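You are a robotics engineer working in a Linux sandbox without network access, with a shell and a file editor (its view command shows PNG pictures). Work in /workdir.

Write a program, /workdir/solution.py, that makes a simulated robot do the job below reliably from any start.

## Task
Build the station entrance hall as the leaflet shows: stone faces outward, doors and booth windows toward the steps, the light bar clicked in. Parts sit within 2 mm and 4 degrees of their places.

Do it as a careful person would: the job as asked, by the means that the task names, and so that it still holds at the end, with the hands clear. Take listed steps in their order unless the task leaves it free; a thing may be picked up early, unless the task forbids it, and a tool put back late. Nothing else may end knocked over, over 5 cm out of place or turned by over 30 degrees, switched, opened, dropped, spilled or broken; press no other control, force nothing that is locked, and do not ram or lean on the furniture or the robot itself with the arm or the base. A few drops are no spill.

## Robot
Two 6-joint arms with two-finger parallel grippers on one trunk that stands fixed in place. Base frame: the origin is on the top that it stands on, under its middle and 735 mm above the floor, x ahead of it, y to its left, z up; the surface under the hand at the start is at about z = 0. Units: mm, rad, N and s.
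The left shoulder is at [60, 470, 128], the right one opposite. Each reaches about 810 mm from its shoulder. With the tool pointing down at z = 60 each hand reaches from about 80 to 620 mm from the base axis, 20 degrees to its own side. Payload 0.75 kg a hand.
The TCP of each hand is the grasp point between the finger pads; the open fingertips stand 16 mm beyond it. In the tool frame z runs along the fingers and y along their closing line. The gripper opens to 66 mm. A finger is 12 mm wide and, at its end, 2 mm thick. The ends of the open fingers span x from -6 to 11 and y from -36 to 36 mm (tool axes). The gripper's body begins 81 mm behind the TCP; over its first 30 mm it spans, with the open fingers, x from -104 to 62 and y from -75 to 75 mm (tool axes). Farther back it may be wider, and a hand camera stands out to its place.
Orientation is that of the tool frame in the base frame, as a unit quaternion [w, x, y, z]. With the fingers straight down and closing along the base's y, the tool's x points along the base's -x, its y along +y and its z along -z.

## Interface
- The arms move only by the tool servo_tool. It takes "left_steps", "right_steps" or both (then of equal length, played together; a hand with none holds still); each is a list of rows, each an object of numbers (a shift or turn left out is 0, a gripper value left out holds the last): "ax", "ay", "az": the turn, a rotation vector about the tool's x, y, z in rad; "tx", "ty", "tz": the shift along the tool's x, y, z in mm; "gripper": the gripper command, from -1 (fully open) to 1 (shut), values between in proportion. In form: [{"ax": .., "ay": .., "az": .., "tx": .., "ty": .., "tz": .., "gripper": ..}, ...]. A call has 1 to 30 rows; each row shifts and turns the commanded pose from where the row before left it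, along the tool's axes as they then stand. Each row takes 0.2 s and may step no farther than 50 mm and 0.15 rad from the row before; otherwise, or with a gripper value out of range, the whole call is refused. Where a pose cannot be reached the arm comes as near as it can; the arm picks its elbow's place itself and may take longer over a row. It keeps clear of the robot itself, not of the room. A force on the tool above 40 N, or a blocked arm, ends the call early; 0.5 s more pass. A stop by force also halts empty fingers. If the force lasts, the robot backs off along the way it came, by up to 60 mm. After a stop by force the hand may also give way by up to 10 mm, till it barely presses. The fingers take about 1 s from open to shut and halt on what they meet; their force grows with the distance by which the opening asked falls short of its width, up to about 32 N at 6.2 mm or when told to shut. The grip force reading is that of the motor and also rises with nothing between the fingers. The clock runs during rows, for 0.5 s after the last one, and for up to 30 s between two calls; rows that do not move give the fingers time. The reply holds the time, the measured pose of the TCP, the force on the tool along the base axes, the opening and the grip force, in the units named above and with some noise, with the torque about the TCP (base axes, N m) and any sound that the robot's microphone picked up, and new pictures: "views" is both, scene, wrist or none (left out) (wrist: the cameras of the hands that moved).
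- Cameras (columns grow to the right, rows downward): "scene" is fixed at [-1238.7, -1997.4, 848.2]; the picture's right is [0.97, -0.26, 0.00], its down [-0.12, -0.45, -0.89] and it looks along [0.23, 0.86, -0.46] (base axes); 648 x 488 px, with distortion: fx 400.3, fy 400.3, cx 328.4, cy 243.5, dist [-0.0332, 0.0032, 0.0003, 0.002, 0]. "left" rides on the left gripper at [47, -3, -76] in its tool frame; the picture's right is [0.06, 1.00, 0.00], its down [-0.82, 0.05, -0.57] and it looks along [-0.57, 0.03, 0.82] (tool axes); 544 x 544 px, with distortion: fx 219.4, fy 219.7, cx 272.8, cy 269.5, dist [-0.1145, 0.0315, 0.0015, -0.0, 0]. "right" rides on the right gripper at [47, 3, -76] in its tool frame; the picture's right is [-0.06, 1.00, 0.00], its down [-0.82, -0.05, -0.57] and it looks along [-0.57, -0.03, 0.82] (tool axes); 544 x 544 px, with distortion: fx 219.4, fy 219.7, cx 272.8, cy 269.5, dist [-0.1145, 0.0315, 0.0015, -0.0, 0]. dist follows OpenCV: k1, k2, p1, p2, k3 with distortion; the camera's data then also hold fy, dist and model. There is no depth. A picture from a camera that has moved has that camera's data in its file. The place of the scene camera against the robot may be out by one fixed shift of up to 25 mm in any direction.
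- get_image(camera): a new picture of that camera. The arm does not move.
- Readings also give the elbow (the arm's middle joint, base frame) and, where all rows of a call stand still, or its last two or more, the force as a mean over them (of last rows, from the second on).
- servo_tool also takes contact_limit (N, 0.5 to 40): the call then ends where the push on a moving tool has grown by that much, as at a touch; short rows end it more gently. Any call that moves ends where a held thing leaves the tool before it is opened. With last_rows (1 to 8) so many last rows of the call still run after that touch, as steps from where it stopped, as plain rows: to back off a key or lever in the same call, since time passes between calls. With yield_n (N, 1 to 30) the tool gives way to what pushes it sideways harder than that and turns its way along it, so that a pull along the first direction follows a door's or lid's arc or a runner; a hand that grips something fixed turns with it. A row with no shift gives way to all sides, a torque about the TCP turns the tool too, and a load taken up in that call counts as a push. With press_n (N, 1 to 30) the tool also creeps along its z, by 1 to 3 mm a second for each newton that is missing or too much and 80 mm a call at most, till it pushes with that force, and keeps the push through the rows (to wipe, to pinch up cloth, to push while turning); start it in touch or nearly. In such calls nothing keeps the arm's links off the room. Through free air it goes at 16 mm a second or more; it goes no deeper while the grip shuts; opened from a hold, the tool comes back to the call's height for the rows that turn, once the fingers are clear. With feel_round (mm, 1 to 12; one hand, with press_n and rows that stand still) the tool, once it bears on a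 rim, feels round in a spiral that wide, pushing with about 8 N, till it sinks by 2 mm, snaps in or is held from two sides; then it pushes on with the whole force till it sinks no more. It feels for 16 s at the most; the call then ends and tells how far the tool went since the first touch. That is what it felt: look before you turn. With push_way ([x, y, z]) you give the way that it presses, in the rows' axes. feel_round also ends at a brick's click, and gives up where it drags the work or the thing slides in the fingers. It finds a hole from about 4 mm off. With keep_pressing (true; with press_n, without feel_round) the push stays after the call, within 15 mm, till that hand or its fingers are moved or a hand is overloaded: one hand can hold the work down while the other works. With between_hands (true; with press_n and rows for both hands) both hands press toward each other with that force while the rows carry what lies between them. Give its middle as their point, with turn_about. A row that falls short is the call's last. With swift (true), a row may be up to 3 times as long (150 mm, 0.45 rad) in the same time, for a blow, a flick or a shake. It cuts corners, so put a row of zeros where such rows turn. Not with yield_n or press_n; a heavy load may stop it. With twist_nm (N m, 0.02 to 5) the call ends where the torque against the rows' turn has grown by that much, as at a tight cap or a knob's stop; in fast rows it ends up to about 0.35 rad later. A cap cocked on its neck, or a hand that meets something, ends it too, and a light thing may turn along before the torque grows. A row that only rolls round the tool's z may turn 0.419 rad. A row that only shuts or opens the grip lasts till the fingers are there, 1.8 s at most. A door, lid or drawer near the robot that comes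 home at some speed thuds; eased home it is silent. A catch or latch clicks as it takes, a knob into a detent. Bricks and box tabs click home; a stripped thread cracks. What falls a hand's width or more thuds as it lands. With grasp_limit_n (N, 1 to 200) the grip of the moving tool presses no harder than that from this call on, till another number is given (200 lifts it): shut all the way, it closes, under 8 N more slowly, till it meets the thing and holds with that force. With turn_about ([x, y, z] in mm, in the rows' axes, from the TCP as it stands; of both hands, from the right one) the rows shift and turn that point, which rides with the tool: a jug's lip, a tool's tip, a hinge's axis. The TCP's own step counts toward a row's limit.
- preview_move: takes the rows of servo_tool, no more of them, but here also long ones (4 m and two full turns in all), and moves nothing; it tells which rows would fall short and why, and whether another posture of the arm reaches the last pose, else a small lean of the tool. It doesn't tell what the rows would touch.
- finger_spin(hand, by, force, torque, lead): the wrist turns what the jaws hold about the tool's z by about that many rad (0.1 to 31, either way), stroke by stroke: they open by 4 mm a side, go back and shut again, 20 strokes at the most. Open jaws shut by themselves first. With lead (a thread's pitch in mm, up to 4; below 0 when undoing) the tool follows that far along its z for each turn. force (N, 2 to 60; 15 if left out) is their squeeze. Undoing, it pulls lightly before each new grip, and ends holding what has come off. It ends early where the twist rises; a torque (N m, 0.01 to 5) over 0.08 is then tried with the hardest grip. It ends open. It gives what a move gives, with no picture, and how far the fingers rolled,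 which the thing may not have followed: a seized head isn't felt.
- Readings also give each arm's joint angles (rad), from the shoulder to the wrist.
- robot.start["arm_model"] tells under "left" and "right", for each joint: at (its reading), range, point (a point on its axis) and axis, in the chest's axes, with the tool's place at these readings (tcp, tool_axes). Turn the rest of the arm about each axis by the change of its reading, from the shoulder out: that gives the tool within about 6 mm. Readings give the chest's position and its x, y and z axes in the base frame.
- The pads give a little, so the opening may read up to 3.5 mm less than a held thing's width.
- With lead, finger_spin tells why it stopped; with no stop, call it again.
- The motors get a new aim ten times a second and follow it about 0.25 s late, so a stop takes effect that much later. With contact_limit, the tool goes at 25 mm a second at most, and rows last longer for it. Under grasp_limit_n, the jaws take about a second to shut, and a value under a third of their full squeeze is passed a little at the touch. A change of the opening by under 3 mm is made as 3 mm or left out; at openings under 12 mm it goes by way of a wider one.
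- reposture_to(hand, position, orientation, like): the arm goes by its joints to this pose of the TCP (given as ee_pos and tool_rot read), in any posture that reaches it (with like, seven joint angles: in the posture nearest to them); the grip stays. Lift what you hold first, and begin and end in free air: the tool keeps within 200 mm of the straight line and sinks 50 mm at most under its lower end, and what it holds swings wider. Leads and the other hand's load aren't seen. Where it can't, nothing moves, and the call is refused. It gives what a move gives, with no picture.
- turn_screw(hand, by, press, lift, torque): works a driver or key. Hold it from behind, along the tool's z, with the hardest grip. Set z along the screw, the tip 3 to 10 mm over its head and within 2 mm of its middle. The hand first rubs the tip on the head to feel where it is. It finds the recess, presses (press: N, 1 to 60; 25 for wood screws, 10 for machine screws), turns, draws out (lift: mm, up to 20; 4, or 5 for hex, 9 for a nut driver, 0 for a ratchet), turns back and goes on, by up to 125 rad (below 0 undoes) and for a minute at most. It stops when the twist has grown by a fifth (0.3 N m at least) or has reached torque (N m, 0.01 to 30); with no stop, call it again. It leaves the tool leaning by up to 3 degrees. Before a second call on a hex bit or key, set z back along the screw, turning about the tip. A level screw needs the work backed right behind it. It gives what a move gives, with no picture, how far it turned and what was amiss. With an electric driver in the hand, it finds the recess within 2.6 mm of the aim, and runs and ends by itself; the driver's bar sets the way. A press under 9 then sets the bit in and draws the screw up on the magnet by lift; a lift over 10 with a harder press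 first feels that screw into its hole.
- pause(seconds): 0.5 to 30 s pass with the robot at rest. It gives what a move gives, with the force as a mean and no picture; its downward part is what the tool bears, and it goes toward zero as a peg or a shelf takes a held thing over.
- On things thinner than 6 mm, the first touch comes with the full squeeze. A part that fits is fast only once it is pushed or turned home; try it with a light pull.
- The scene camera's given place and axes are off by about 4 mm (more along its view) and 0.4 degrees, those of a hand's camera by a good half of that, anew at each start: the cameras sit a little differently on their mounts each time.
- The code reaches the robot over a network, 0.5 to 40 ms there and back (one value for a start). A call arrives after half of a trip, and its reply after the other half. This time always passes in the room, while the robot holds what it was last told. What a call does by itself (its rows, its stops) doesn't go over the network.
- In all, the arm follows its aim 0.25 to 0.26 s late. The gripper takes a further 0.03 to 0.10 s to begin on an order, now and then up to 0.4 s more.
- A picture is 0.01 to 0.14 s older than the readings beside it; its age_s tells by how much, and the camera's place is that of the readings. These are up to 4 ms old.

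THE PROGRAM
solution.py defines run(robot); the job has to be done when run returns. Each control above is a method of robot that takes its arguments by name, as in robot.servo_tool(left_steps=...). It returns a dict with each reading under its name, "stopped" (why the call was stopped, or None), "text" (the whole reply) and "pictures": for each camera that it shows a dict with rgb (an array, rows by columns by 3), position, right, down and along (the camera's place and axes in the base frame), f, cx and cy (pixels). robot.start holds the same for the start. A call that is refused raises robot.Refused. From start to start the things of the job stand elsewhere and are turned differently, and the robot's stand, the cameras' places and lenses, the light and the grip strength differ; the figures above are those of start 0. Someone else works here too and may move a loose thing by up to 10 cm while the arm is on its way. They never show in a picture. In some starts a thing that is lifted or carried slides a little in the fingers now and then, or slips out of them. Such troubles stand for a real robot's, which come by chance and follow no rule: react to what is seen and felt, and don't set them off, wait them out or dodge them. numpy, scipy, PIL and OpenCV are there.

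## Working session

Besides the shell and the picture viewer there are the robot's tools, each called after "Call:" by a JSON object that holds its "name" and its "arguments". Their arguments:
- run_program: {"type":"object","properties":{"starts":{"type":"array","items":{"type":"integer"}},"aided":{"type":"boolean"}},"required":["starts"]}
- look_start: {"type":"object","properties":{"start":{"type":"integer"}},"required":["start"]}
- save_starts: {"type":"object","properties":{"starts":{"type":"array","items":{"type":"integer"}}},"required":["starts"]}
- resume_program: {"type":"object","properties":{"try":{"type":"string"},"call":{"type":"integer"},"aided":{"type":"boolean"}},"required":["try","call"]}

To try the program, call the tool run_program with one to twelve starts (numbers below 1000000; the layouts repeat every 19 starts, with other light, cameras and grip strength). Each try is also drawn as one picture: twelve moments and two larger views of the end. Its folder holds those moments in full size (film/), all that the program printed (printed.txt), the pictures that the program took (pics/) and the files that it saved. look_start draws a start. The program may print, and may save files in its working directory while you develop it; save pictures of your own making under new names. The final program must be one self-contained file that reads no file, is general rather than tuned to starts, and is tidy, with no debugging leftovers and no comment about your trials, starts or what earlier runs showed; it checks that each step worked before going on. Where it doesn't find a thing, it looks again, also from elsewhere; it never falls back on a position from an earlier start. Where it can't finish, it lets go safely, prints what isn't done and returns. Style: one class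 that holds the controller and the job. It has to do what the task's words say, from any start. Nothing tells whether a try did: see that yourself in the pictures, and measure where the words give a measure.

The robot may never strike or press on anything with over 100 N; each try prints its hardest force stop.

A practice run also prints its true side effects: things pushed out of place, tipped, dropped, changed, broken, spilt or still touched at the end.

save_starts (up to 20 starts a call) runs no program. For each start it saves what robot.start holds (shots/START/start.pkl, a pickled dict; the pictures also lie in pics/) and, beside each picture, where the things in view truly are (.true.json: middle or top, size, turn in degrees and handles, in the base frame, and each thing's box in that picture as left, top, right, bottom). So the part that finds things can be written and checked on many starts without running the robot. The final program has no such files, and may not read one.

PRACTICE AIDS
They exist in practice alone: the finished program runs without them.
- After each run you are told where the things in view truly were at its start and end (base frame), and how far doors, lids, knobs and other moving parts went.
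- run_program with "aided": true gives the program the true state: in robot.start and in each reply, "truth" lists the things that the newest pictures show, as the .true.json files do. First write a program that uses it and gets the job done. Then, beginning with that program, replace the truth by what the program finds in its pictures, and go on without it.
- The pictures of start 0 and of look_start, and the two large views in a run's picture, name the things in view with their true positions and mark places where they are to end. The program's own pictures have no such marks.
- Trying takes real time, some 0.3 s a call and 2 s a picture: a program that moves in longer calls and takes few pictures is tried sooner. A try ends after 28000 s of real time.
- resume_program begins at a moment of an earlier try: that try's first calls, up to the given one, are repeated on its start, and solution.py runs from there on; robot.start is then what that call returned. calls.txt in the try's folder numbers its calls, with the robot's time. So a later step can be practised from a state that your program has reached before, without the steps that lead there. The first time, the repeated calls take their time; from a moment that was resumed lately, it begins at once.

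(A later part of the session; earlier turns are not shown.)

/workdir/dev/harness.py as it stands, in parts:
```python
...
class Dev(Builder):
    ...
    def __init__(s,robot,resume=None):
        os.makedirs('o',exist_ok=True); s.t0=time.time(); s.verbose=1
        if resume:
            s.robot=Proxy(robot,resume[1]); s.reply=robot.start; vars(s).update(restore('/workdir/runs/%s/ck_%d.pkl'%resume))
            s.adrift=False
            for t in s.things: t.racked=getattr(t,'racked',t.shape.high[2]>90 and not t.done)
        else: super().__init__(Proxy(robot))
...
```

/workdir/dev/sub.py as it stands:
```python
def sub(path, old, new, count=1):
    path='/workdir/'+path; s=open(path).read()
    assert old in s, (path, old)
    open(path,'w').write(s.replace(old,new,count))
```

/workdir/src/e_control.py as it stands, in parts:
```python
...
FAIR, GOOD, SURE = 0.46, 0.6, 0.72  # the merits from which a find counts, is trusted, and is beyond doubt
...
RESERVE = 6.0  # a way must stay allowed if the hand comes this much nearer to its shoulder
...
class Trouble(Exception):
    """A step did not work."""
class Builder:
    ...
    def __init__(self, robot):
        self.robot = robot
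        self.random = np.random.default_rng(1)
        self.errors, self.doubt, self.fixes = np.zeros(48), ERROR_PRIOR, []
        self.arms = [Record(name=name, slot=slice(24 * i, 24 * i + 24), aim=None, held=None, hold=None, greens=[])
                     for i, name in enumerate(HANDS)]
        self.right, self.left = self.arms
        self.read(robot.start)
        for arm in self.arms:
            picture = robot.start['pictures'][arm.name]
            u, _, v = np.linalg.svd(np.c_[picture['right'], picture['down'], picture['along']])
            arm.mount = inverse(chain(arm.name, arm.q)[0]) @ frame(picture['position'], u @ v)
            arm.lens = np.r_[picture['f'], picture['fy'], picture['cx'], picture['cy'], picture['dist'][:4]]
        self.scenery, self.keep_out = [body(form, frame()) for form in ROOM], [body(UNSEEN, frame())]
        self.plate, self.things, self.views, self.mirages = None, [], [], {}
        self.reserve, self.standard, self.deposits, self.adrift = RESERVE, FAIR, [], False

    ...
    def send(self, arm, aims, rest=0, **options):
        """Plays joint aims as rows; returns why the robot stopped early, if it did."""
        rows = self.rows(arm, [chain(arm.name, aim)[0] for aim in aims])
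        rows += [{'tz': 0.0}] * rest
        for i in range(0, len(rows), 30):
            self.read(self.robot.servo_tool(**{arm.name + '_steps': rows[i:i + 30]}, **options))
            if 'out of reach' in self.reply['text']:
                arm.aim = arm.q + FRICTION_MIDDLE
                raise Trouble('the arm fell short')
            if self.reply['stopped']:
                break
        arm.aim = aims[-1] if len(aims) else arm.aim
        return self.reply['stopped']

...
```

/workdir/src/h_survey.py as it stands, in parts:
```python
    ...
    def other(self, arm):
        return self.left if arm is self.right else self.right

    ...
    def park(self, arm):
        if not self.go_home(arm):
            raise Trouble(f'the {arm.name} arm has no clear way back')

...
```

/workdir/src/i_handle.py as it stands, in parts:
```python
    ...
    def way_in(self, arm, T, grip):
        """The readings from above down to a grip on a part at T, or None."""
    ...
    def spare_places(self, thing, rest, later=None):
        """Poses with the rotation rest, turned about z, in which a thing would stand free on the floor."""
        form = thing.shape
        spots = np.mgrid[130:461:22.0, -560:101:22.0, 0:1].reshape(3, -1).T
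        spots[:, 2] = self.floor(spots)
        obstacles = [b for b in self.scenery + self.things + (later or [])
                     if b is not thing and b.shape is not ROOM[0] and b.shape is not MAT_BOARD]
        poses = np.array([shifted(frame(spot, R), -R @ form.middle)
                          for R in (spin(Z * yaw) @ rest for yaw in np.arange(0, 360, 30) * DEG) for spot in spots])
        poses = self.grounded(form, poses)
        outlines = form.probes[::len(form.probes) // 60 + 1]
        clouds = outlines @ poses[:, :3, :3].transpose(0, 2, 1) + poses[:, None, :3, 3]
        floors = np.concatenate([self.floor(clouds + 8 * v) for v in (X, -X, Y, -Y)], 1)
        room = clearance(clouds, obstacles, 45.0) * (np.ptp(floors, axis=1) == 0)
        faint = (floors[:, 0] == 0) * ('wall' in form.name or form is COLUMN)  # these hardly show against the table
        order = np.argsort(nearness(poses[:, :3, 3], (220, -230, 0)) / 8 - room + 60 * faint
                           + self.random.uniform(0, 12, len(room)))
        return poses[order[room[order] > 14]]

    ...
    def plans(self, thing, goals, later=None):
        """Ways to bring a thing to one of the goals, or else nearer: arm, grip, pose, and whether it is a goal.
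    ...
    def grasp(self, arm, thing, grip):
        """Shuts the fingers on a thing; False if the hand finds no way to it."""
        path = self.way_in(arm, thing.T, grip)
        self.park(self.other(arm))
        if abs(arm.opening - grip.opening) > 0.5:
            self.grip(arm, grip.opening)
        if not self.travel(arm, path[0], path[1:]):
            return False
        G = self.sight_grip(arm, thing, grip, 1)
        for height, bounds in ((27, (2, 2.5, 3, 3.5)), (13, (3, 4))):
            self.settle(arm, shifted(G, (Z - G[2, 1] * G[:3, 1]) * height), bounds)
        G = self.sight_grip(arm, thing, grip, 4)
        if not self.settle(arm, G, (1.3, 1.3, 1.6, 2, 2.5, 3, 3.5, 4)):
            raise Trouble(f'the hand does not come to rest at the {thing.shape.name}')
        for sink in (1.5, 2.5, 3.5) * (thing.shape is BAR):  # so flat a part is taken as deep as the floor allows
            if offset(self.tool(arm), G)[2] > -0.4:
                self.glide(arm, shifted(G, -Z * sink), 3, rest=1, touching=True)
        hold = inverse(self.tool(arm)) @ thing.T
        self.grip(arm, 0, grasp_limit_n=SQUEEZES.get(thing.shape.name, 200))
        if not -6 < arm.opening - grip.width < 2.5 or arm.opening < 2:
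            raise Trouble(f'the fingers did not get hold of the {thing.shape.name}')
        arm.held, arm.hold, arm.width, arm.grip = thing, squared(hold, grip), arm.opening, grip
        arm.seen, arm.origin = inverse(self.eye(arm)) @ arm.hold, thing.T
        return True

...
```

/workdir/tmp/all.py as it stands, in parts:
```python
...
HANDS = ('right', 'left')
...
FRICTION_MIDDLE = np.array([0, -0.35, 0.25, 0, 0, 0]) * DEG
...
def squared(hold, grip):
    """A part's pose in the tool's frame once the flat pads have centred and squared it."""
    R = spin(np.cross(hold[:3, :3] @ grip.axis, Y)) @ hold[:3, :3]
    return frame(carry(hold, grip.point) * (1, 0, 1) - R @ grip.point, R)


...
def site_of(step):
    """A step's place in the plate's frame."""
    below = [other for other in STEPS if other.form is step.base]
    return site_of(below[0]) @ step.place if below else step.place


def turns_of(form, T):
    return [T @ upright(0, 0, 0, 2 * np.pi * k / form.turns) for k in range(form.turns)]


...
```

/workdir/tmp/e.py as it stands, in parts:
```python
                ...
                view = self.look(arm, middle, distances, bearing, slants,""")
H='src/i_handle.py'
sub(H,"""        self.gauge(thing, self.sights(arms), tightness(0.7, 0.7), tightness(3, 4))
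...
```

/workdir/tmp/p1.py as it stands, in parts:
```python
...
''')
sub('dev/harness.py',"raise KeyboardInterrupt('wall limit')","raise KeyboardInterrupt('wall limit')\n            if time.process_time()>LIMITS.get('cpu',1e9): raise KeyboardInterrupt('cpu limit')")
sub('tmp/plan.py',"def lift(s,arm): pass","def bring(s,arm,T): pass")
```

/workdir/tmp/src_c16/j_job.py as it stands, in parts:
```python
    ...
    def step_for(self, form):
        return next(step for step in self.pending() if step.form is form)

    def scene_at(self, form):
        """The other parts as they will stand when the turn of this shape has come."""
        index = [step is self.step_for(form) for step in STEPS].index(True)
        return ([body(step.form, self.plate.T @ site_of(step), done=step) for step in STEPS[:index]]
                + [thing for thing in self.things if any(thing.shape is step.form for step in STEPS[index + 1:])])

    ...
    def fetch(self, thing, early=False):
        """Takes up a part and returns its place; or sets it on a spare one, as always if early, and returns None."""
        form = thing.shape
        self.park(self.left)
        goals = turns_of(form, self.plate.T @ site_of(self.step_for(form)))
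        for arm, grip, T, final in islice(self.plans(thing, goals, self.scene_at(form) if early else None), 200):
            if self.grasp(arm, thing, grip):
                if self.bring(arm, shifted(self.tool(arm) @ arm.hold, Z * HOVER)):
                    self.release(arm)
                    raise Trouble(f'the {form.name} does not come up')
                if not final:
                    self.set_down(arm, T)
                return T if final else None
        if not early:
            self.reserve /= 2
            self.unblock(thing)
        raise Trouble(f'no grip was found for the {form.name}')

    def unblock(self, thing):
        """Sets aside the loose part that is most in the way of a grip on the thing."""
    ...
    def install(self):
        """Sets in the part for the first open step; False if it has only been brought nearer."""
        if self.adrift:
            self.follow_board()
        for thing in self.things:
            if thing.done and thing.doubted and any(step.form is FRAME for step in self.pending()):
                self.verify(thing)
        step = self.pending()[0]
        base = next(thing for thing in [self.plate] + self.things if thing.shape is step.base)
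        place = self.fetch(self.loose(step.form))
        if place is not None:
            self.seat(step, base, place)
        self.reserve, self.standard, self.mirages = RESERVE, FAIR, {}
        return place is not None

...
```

```bash
cd /workdir && awk '/=== step 0/{f=1} f' runs/048_start112/log.txt | grep -v "bring to\|gauge n\|   at (\|refine" | awk '/take right|take left/{l=$0; next} /no way/{n++; next} {if(n){print "   ... no way x" n; n=0}; if(l){print l; l=""}; print}' | cut -c1-200 | sed -n 6,50p; echo; awk '/=== step 0/{f=1} f' runs/048_start127/log.txt | grep -v "bring to\|gauge n\|   at (\|refine" | awk '/take right|take left/{l=$0; next} /no way/{n++; next} {if(n){print "   ... no way x" n; n=0}; if(l){print l; l=""}; print}' | cut -c1-200 | sed -n 1,40p
```

```text
#166 286s c115   press False (-0.1 0.0 -0.1)F7 (0.0 0.0 0.1)F3
#170 290s c117   AGAIN from [-113.  260.  186.] 2
#177 295s c120 === step 1 bench
#210 338s c129 inspect bench merit 0.62 share 0.54 front 0.0 at (101.9 -359.0 9.5) yaw 153.9 tilt 0.0 truth [ 103. -359.    9.] -26 0
   ... no way x35
#313 346s c142 take right bench point [ 0  0 10] axis [1. 0. 0.] cost 10.1 tool z [-0.07 -0.16 -0.98] x [-0.41 -0.89  0.17]
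#324 369s c145 inspect light bar merit 0.91 share 0.85 front 0.0 at (132.9 -235.7 6.0) yaw -61.5 tilt 0.0
#324 369s c146 take right light bar point [0 0 5] axis [0. 1. 0.] cost 0.0 tool z [ 0.  0. -1.] x [-0.5   0.87  0.  ]
#334 379s c146   taken opening 11.8 [-0.6 -0.0 -1.5 | 0.0 0.1 0.0]
#335 380s c146 set down at [ 152. -208.    0.] up [0. 0. 1.]
Setback: no grip was found for the bench.
#350 401s c149 inspect bench merit 0.59 share 0.51 front 0.0 at (101.8 -359.2 9.2) yaw -25.8 tilt 0.0 truth [ 103. -359.    9.] -26 0
#350 401s c149 take right bench point [ 0  0 10] axis [-1. -0. -0.] cost 1.9 tool z [-0.14 -0.31 -0.94] x [-0.39 -0.86  0.34]
   #357 STOP/NOTE None | right hand out of reach, approached as far as the arm can: row 1 (row 1: the arm would meet the robot's body; short by 5.0 mm and 0.0 rad)
Setback: the arm fell short.
#369 420s c152 inspect bench merit 0.62 share 0.55 front 0.0 at (101.8 -358.7 9.9) yaw -26.0 tilt 0.0 truth [ 103. -359.    9.] -26 0
   ... no way x32
#466 428s c165 take right bench point [ 0  0 10] axis [-1. -0. -0.] cost 11.5 tool z [-0.27 -0.58 -0.77] x [-0.32 -0.7   0.64]
   #471 STOP/NOTE None | right hand out of reach, approached as far as the arm can: row 1 (row 1: the arm would meet the robot's body; short by 7.0 mm and 0.017 rad)
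Setback: the arm fell short.
#485 453s c169 inspect bench merit 0.63 share 0.55 front 0.0 at (102.0 -359.1 9.7) yaw -26.1 tilt 0.0 truth [ 103. -359.    9.] -26 0
   ... no way x35
#589 462s c182 take right bench point [ 0  0 10] axis [-1. -0. -0.] cost 10.1 tool z [-0.07 -0.16 -0.98] x [-0.41 -0.89  0.17]
#600 485s c185 inspect light bar merit 0.93 share 0.86 front 0.0 at (154.9 -214.2 6.0) yaw -91.3 tilt 0.0
#600 485s c186 take right light bar point [0 0 5] axis [0. 1. 0.] cost 0.0 tool z [ 0.  0. -1.] x [-0.  1.  0.]
#610 495s c186   taken opening 11.8 [-0.8 -0.0 -0.5 | 0.0 -0.2 0.0]
#611 497s c186 set down at [ 152. -208.    0.] up [0. 0. 1.]
Setback: no grip was found for the bench.
#626 517s c188 inspect bench merit 0.62 share 0.55 front 0.0 at (101.7 -359.6 9.2) yaw -26.3 tilt 0.0 truth [ 103. -359.    9.] -26 0
#626 517s c189 take right bench point [ 0  0 10] axis [-1. -0. -0.] cost 1.9 tool z [-0.14 -0.31 -0.94] x [-0.4  -0.85  0.34]
#637 532s c189   taken opening 33.1 [0.3 -0.0 0.1 | 0.0 0.0 -0.0]
#642 546s c191   watch from [-166.  164.  149.] 2
#663 563s c194   press False (-0.1 -0.1 -0.1)F8 (-0.2 -0.2 0.1)F2
#670 568s c197 === step 2 booth
#678 582s c199 inspect booth merit 0.79 share 0.69 front 6.0 at (447.7 41.5 28.5) yaw -39.4 tilt 0.0 truth [448.  41.  27.] -40 0
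#680 590s c202 take left booth point [ 0  0 30] axis [1. 0. 0.] cost 3.0 tool z [-0.53 -0.68 -0.5 ] x [ 0.31  0.39 -0.87]
#691 606s c204   taken opening 30.7 [-1.0 -0.0 -0.7 | 0.0 -0.2 0.0]
#692 608s c204 set down at [ 216. -205.   11.] up [0.  0.2 1. ]
    front vote 37.9
#711 643s c210 inspect booth merit 0.95 share 0.82 front 15.5 at (220.1 -211.5 26.5) yaw 28.2 tilt 0.0 truth [ 221. -212.   27.] 28 0
#711 643s c210 take right booth point [ 0  0 30] axis [-0. -1. -0.] cost 0.5 tool z [ 0.  0. -1.] x [0.87 0.49 0.  ]
#720 656s c211   taken opening 17.9 [-0.8 -0.0 0.1 | 0.0 0.1 0.0]
#726 672s c211   watch from [-213.   95.  157.] 2
    front vote 4.1
    front vote 3.5

#89 140s c61 === step 0 bench
#95 155s c63 inspect bench merit 0.55 share 0.55 front 0.0 at (176.4 -329.8 14.4) yaw 49.7 tilt 19.9 truth [ 178. -330.   14.] 50 20
   ... no way x42
#222 159s c79 take right bench point [ 0  0 10] axis [1. 0. 0.] cost 7.0 tool z [ 0.34 -0.03 -0.94] x [-0.65  0.71 -0.26]
   #232 STOP/NOTE None | right hand out of reach, approached as far as the arm can: row 2 (row 2: the arm would meet the robot's body; short by 4.0 mm and 0.0 rad)
Setback: the arm fell short.
#239 196s c81 inspect bench merit 0.55 share 0.55 front 0.0 at (176.4 -330.0 14.4) yaw 49.8 tilt 19.7 truth [ 178. -330.   14.] 50 20
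   ... no way x42
#366 200s c97 take right bench point [ 0  0 10] axis [1. 0. 0.] cost 7.0 tool z [ 0.34 -0.03 -0.94] x [-0.65  0.71 -0.26]
   #376 STOP/NOTE None | right hand out of reach, approached as far as the arm can: row 2 (row 2: the arm would meet the robot's body; short by 5.0 mm and 0.0 rad)
Setback: the arm fell short.
#383 238s c99 inspect bench merit 0.56 share 0.56 front 0.0 at (176.3 -330.1 14.4) yaw 49.7 tilt 19.9 truth [ 178. -330.   14.] 50 20
   ... no way x42
#510 241s c116 take right bench point [ 0  0 10] axis [1. 0. 0.] cost 7.0 tool z [ 0.34 -0.03 -0.94] x [-0.65  0.71 -0.26]
   #520 STOP/NOTE None | right hand out of reach, approached as far as the arm can: row 2 (row 2: the arm would meet the robot's body; short by 6.0 mm and 0.017 rad)
Setback: the arm fell short.
#527 280s c118 inspect bench merit 0.57 share 0.56 front 0.0 at (176.3 -330.1 14.5) yaw -130.3 tilt 20.0 truth [ 178. -330.   14.] 50 20
   ... no way x43
#658 303s c137 take right bench point [ 0  0 10] axis [-1. -0. -0.] cost 7.0 tool z [ 0.34 -0.03 -0.94] x [-0.65  0.71 -0.26]
   #665 STOP/NOTE None | right hand out of reach, approached as far as the arm can: row 2 (row 2: the arm would meet the robot's body; short by 4.0 mm and 0.0 rad)
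Setback: the arm fell short.
#672 322s c139 inspect bench merit 0.53 share 0.53 front 0.0 at (176.4 -330.2 14.2) yaw -130.1 tilt 20.1 truth [ 178. -330.   14.] 50 20
   ... no way x45
#809 345s c158 take right bench point [0.  0.  5.5] axis [-0. -1. -0.] cost 5.5 tool z [ 0.34 -0.03 -0.94] x [-0.68 -0.7  -0.23]
#822 361s c158   taken opening 12.5 [0.5 -0.0 0.2 | 0.0 -0.2 -0.0]
#823 362s c158 set down at [ 218. -340.    9.] up [0. 0. 1.]
#839 386s c161 inspect bench merit 0.73 share 0.62 front 0.0 at (206.3 -341.7 18.0) yaw -86.6 tilt 0.0 truth [ 207. -341.   18.] -87 0
#839 386s c161 take right bench point [ 0  0 10] axis [-1. -0. -0.] cost 0.0 tool z [ 0.  0. -1.] x [-1.    0.01  0.  ]
#849 399s c162   taken opening 34.7 [-0.3 0.0 -0.1 | -0.0 -0.0 -0.0]
#854 411s c162   watch from [-81. 219. 148.] 2
#864 419s c165   press False (-0.1 0.1 0.0)F12 (-0.1 0.1 0.1)F1
#868 422s c166   AGAIN from [-187.  208.  186.] 2
#875 428s c171 === step 1 bench
#884 446s c173 inspect bench merit 0.73 share 0.67 front 0.0 at (152.3 -214.6 9.1) yaw 119.4 tilt 0.0 truth [ 153. -215.    9.] 120 0
#884 446s c174 take right bench point [ 0  0 10] axis [-1. -0. -0.] cost 0.0 tool z [ 0.  0. -1.] x [0.9  0.43 0.  ]
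#895 465s c174   taken opening 33.1 [-0.1 -0.0 0.3 | 0.0 0.4 -0.0]
#901 485s c175   watch from [-171.  167.  147.] 2
#912 495s c178   press False (0.0 0.1 -0.1)F10 (0.0 0.0 0.0)F0
#919 499s c180 === step 2 booth
#927 517s c183 inspect booth merit 0.93 share 0.85 front 5.6 at (160.1 -279.4 17.2) yaw -55.9 tilt 0.0 truth [ 161. -280.   18.] -56 0
```

```bash
cd /workdir && nproc && python - <<'E'
import sys; sys.path.insert(0,'dev')
from sub import sub
sub('src/e_control.py',"aim=None, held=None, hold=None, greens=[])\n                     for i, name in enumerate(HANDS)]","aim=None, held=None, hold=None, grip=None,\n                            greens=[]) for i, name in enumerate(HANDS)]")
sub('src/e_control.py',"self.reserve, self.standard, self.deposits, self.adrift = RESERVE, FAIR, [], False","self.reserve, self.standard, self.deposits, self.spurned, self.adrift = RESERVE, FAIR, [], [], False")
sub('src/e_control.py',"""                arm.aim = arm.q + FRICTION_MIDDLE
                raise Trouble('the arm fell short')""","""                arm.aim = arm.q + FRICTION_MIDDLE
                self.spurned.append(arm.grip)
                raise Trouble('the arm fell short')""")
sub('src/i_handle.py',"""        path = self.way_in(arm, thing.T, grip)
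        self.park(self.other(arm))
""","""        path, arm.grip = self.way_in(arm, thing.T, grip), grip
        self.park(self.other(arm))
""")
sub('src/i_handle.py',"arm.held, arm.hold, arm.width, arm.grip = thing, squared(hold, grip), arm.opening, grip","arm.held, arm.hold, arm.width = thing, squared(hold, grip), arm.opening")
sub('src/j_job.py',"""        form = thing.shape
        self.park(self.left)
        goals = turns_of(form, self.plate.T @ site_of(self.step_for(form)))
        for arm, grip, T, final in islice(self.plans(thing, goals, self.scene_at(form) if early else None), 200):
            if self.grasp(arm, thing, grip):
""","""        form, grip = thing.shape, None
        self.park(self.left)
        goals = turns_of(form, self.plate.T @ site_of(self.step_for(form)))
        for arm, grip, T, final in islice(self.plans(thing, goals, self.scene_at(form) if early else None), 200):
            if all(grip is not other for other in self.spurned) and self.grasp(arm, thing, grip):
""")
sub('src/j_job.py',"""            self.reserve /= 2
            self.unblock(thing)
""","""            self.reserve, self.spurned = self.reserve / 2, []
            if grip is None or self.reserve < 1:
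                self.unblock(thing)
""")
sub('src/j_job.py',"self.reserve, self.standard, self.mirages = RESERVE, FAIR, {}","self.reserve, self.standard, self.mirages, self.spurned = RESERVE, FAIR, {}, []")
sub('dev/harness.py',"s.adrift=False\n","s.adrift=False; s.spurned=[]\n")
E
awk 'length>120{print FILENAME": "FNR": "length": "$0}' src/*.py; python -c "
import sys; sys.path.insert(0,'/workdir/dev')
from harness import *"; awk '/=== step 1[67]/{f=1} f' runs/048_start121/log.txt | grep -v "bring to\|gauge n\|   at (\|refine" | cut -c1-200 | head -30; python tmp/t4.py 048 | tail -30
```

```text
2
#838 1250s c276 === step 16 turret
#846 1269s c279 inspect turret merit 0.81 share 0.67 front 0.0 at (446.9 6.1 31.2) yaw 1.9 tilt 0.0 truth [447.   5.  31.] -88 0
#846 1269s c279 take right turret point [ 0  0 30] axis [-0. -1. -0.] cost 0.4 tool z [ 0.34 -0.   -0.94] x [ 0.94 -0.    0.34]
#858 1287s c280   taken opening 25.4 [-0.4 0.0 -0.2 | -0.0 -0.2 -0.0]
#865 1313s c281   watch from [-164.  167.   77.] 2
#869 1320s c284   AGAIN from [-11. 197. 140.] 2
#882 1335s c291   press False (-0.1 -0.2 -0.1)F9 (-0.9 -0.6 0.2)F-1
#889 1340s c295 === step 17 dome
#899 1366s c297 inspect dome merit 0.90 share 0.73 front 0.0 at (110.4 -331.8 14.5) yaw -121.7 tilt 0.0 truth [ 111. -332.   15.] -99 0
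#899 1366s c298 take right dome point [0 0 8] axis [-0.5  -0.87 -0.  ] cost 0.0 tool z [ 0.  0. -1.] x [-0.9  -0.44  0.  ]
#903 1369s c298   no way opening 36.4 
#903 1369s c298 take right dome point [0 0 8] axis [0.5  0.87 0.  ] cost 0.0 tool z [ 0.  0. -1.] x [0.9  0.44 0.  ]
#906 1369s c298   no way opening 36.4 
#906 1369s c298 take right dome point [0 0 8] axis [ 0.71 -0.71 -0.  ] cost 0.0 tool z [ 0.  0. -1.] x [ 0.2  -0.98  0.  ]
#909 1369s c298   no way opening 36.4 
#909 1369s c298 take right dome point [0 0 8] axis [ 0.26 -0.97 -0.  ] cost 0.0 tool z [ 0.  0. -1.] x [-0.32 -0.95  0.  ]
#923 1386s c298   taken opening 22.7 [0.8 -0.0 1.6 | 0.0 0.4 0.0]
#928 1398s c299   watch from [-12. 266.  85.] 2
#939 1410s c304   press False (-0.4 -0.3 0.0)F6 (-1.2 -0.8 0.1)F2
#946 1416s c310 === step 98 final
#968 1459s c318     ceiling frame share 0.72 n 436 [-0.2 0.0 -0.2 | -0.0 -0.7 -0.0]
#968 1459s c318     light bar share 0.00 n 0 [0.0 0.0 0.0 | 0.0 0.0 -0.0]
#968 1459s c318     roof share 0.85 n 737 [-0.5 0.3 -0.3 | -0.1 -0.0 -0.1]
#968 1459s c318     turret share 0.74 n 173 [-0.9 0.1 0.2 | -0.0 -0.1 0.0]
#968 1459s c318     dome share 0.78 n 51 [-1.2 0.1 0.2 | -0.0 -0.0 0.0]
#968 1459s c318 take right roof point [ 0  0 38] axis [-1. -0. -0.] cost 0.0 tool z [ 0. -0. -1.] x [-1.    0.04 -0.  ]
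#978 1477s c319   taken opening 31.4 [0.5 -0.0 -1.1 | 0.0 0.2 -0.0]
#980 1484s c320   watch from [-18. 230.  80.] 2
#997 1510s c339 straight False
#1019 1548s c349     ceiling frame share 0.75 n 445 [0.6 -0.3 -0.1 | 0.0 -0.8 0.3]
bench   after  n  20 again  0 med 0.9 >2:  0 >3:  0  alt wins  0 (bad 0) share 0.66 min 0.52
bench   first  n  20 again  0 med 0.6 >2:  0 >3:  0  alt wins  0 (bad 0) share 0.55 min 0.45
bench   hover  n  22 again  2 med 0.7 >2:  0 >3:  0  alt wins  1 (bad 0) share 0.54 min 0.43
bench   press  n  20 again  4 med 1.0 >2:  0 >3:  0  alt wins  0 (bad 0) share 0.52 min 0.38
bench   set    n   6 again  0 med 1.1 >2:  0 >3:  0  alt wins  0 (bad 0) share 0.55 min 0.40
column  after  n  60 again  0 med 0.5 >2:  0 >3:  0  alt wins  0 (bad 0) share 0.66 min 0.57
column  first  n  60 again 12 med 0.7 >2:  1 >3:  0  alt wins  6 (bad 0) share 0.51 min 0.40
column  hover  n  71 again 11 med 0.9 >2:  1 >3:  0  alt wins  0 (bad 0) share 0.50 min 0.36
column  press  n  60 again 10 med 0.8 >2:  0 >3:  0  alt wins  0 (bad 0) share 0.47 min 0.34
dome    after  n   9 again  0 med 0.8 >2:  0 >3:  0  alt wins  0 (bad 0) share 0.63 min 0.58
dome    first  n   9 again  0 med 1.2 >2:  0 >3:  0  alt wins  0 (bad 0) share 0.58 min 0.50
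dome    hover  n   9 again  0 med 0.8 >2:  0 >3:  0  alt wins  1 (bad 0) share 0.58 min 0.53
dome    press  n   9 again  0 med 0.9 >2:  0 >3:  0  alt wins  0 (bad 0) share 0.54 min 0.48
dome    set    n   2 again  0 med 1.6 >2:  0 >3:  0  alt wins  0 (bad 0) share 0.53 min 0.52
other   after  n  48 again  0 med 0.7 >2:  0 >3:  0  alt wins  0 (bad 0) share 0.80 min 0.57
other   first  n  56 again  6 med 0.8 >2:  0 >3:  0  alt wins  4 (bad 0) share 0.78 min 0.61
other   hover  n 121 again  0 med 0.8 >2:  0 >3:  0  alt wins  0 (bad 0) share 0.78 min 0.58
other   press  n  50 again  3 med 0.8 >2:  1 >3:  0  alt wins  2 (bad 0) share 0.79 min 0.59
other   set    n   8 again  0 med 1.5 >2:  2 >3:  0  alt wins  0 (bad 0) share 0.70 min 0.53
wall    after  n  40 again  0 med 0.8 >2:  0 >3:  0  alt wins  0 (bad 0) share 0.75 min 0.61
wall    first  n  40 again  3 med 0.9 >2:  0 >3:  0  alt wins  3 (bad 0) share 0.69 min 0.58
wall    hover  n  49 again  2 med 1.0 >2:  0 >3:  0  alt wins  3 (bad 0) share 0.70 min 0.58
wall    press  n  40 again  0 med 1.0 >2:  2 >3:  0  alt wins  1 (bad 0) share 0.70 min 0.57
048_start125 952 turret press [-0.3  2.4  1.1] 122(83+39) *0.59/0.5(0.4) 0.58/0.5(1.5) 0.48/0.8(14.6) 0.48/0.7(15.8) 
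```

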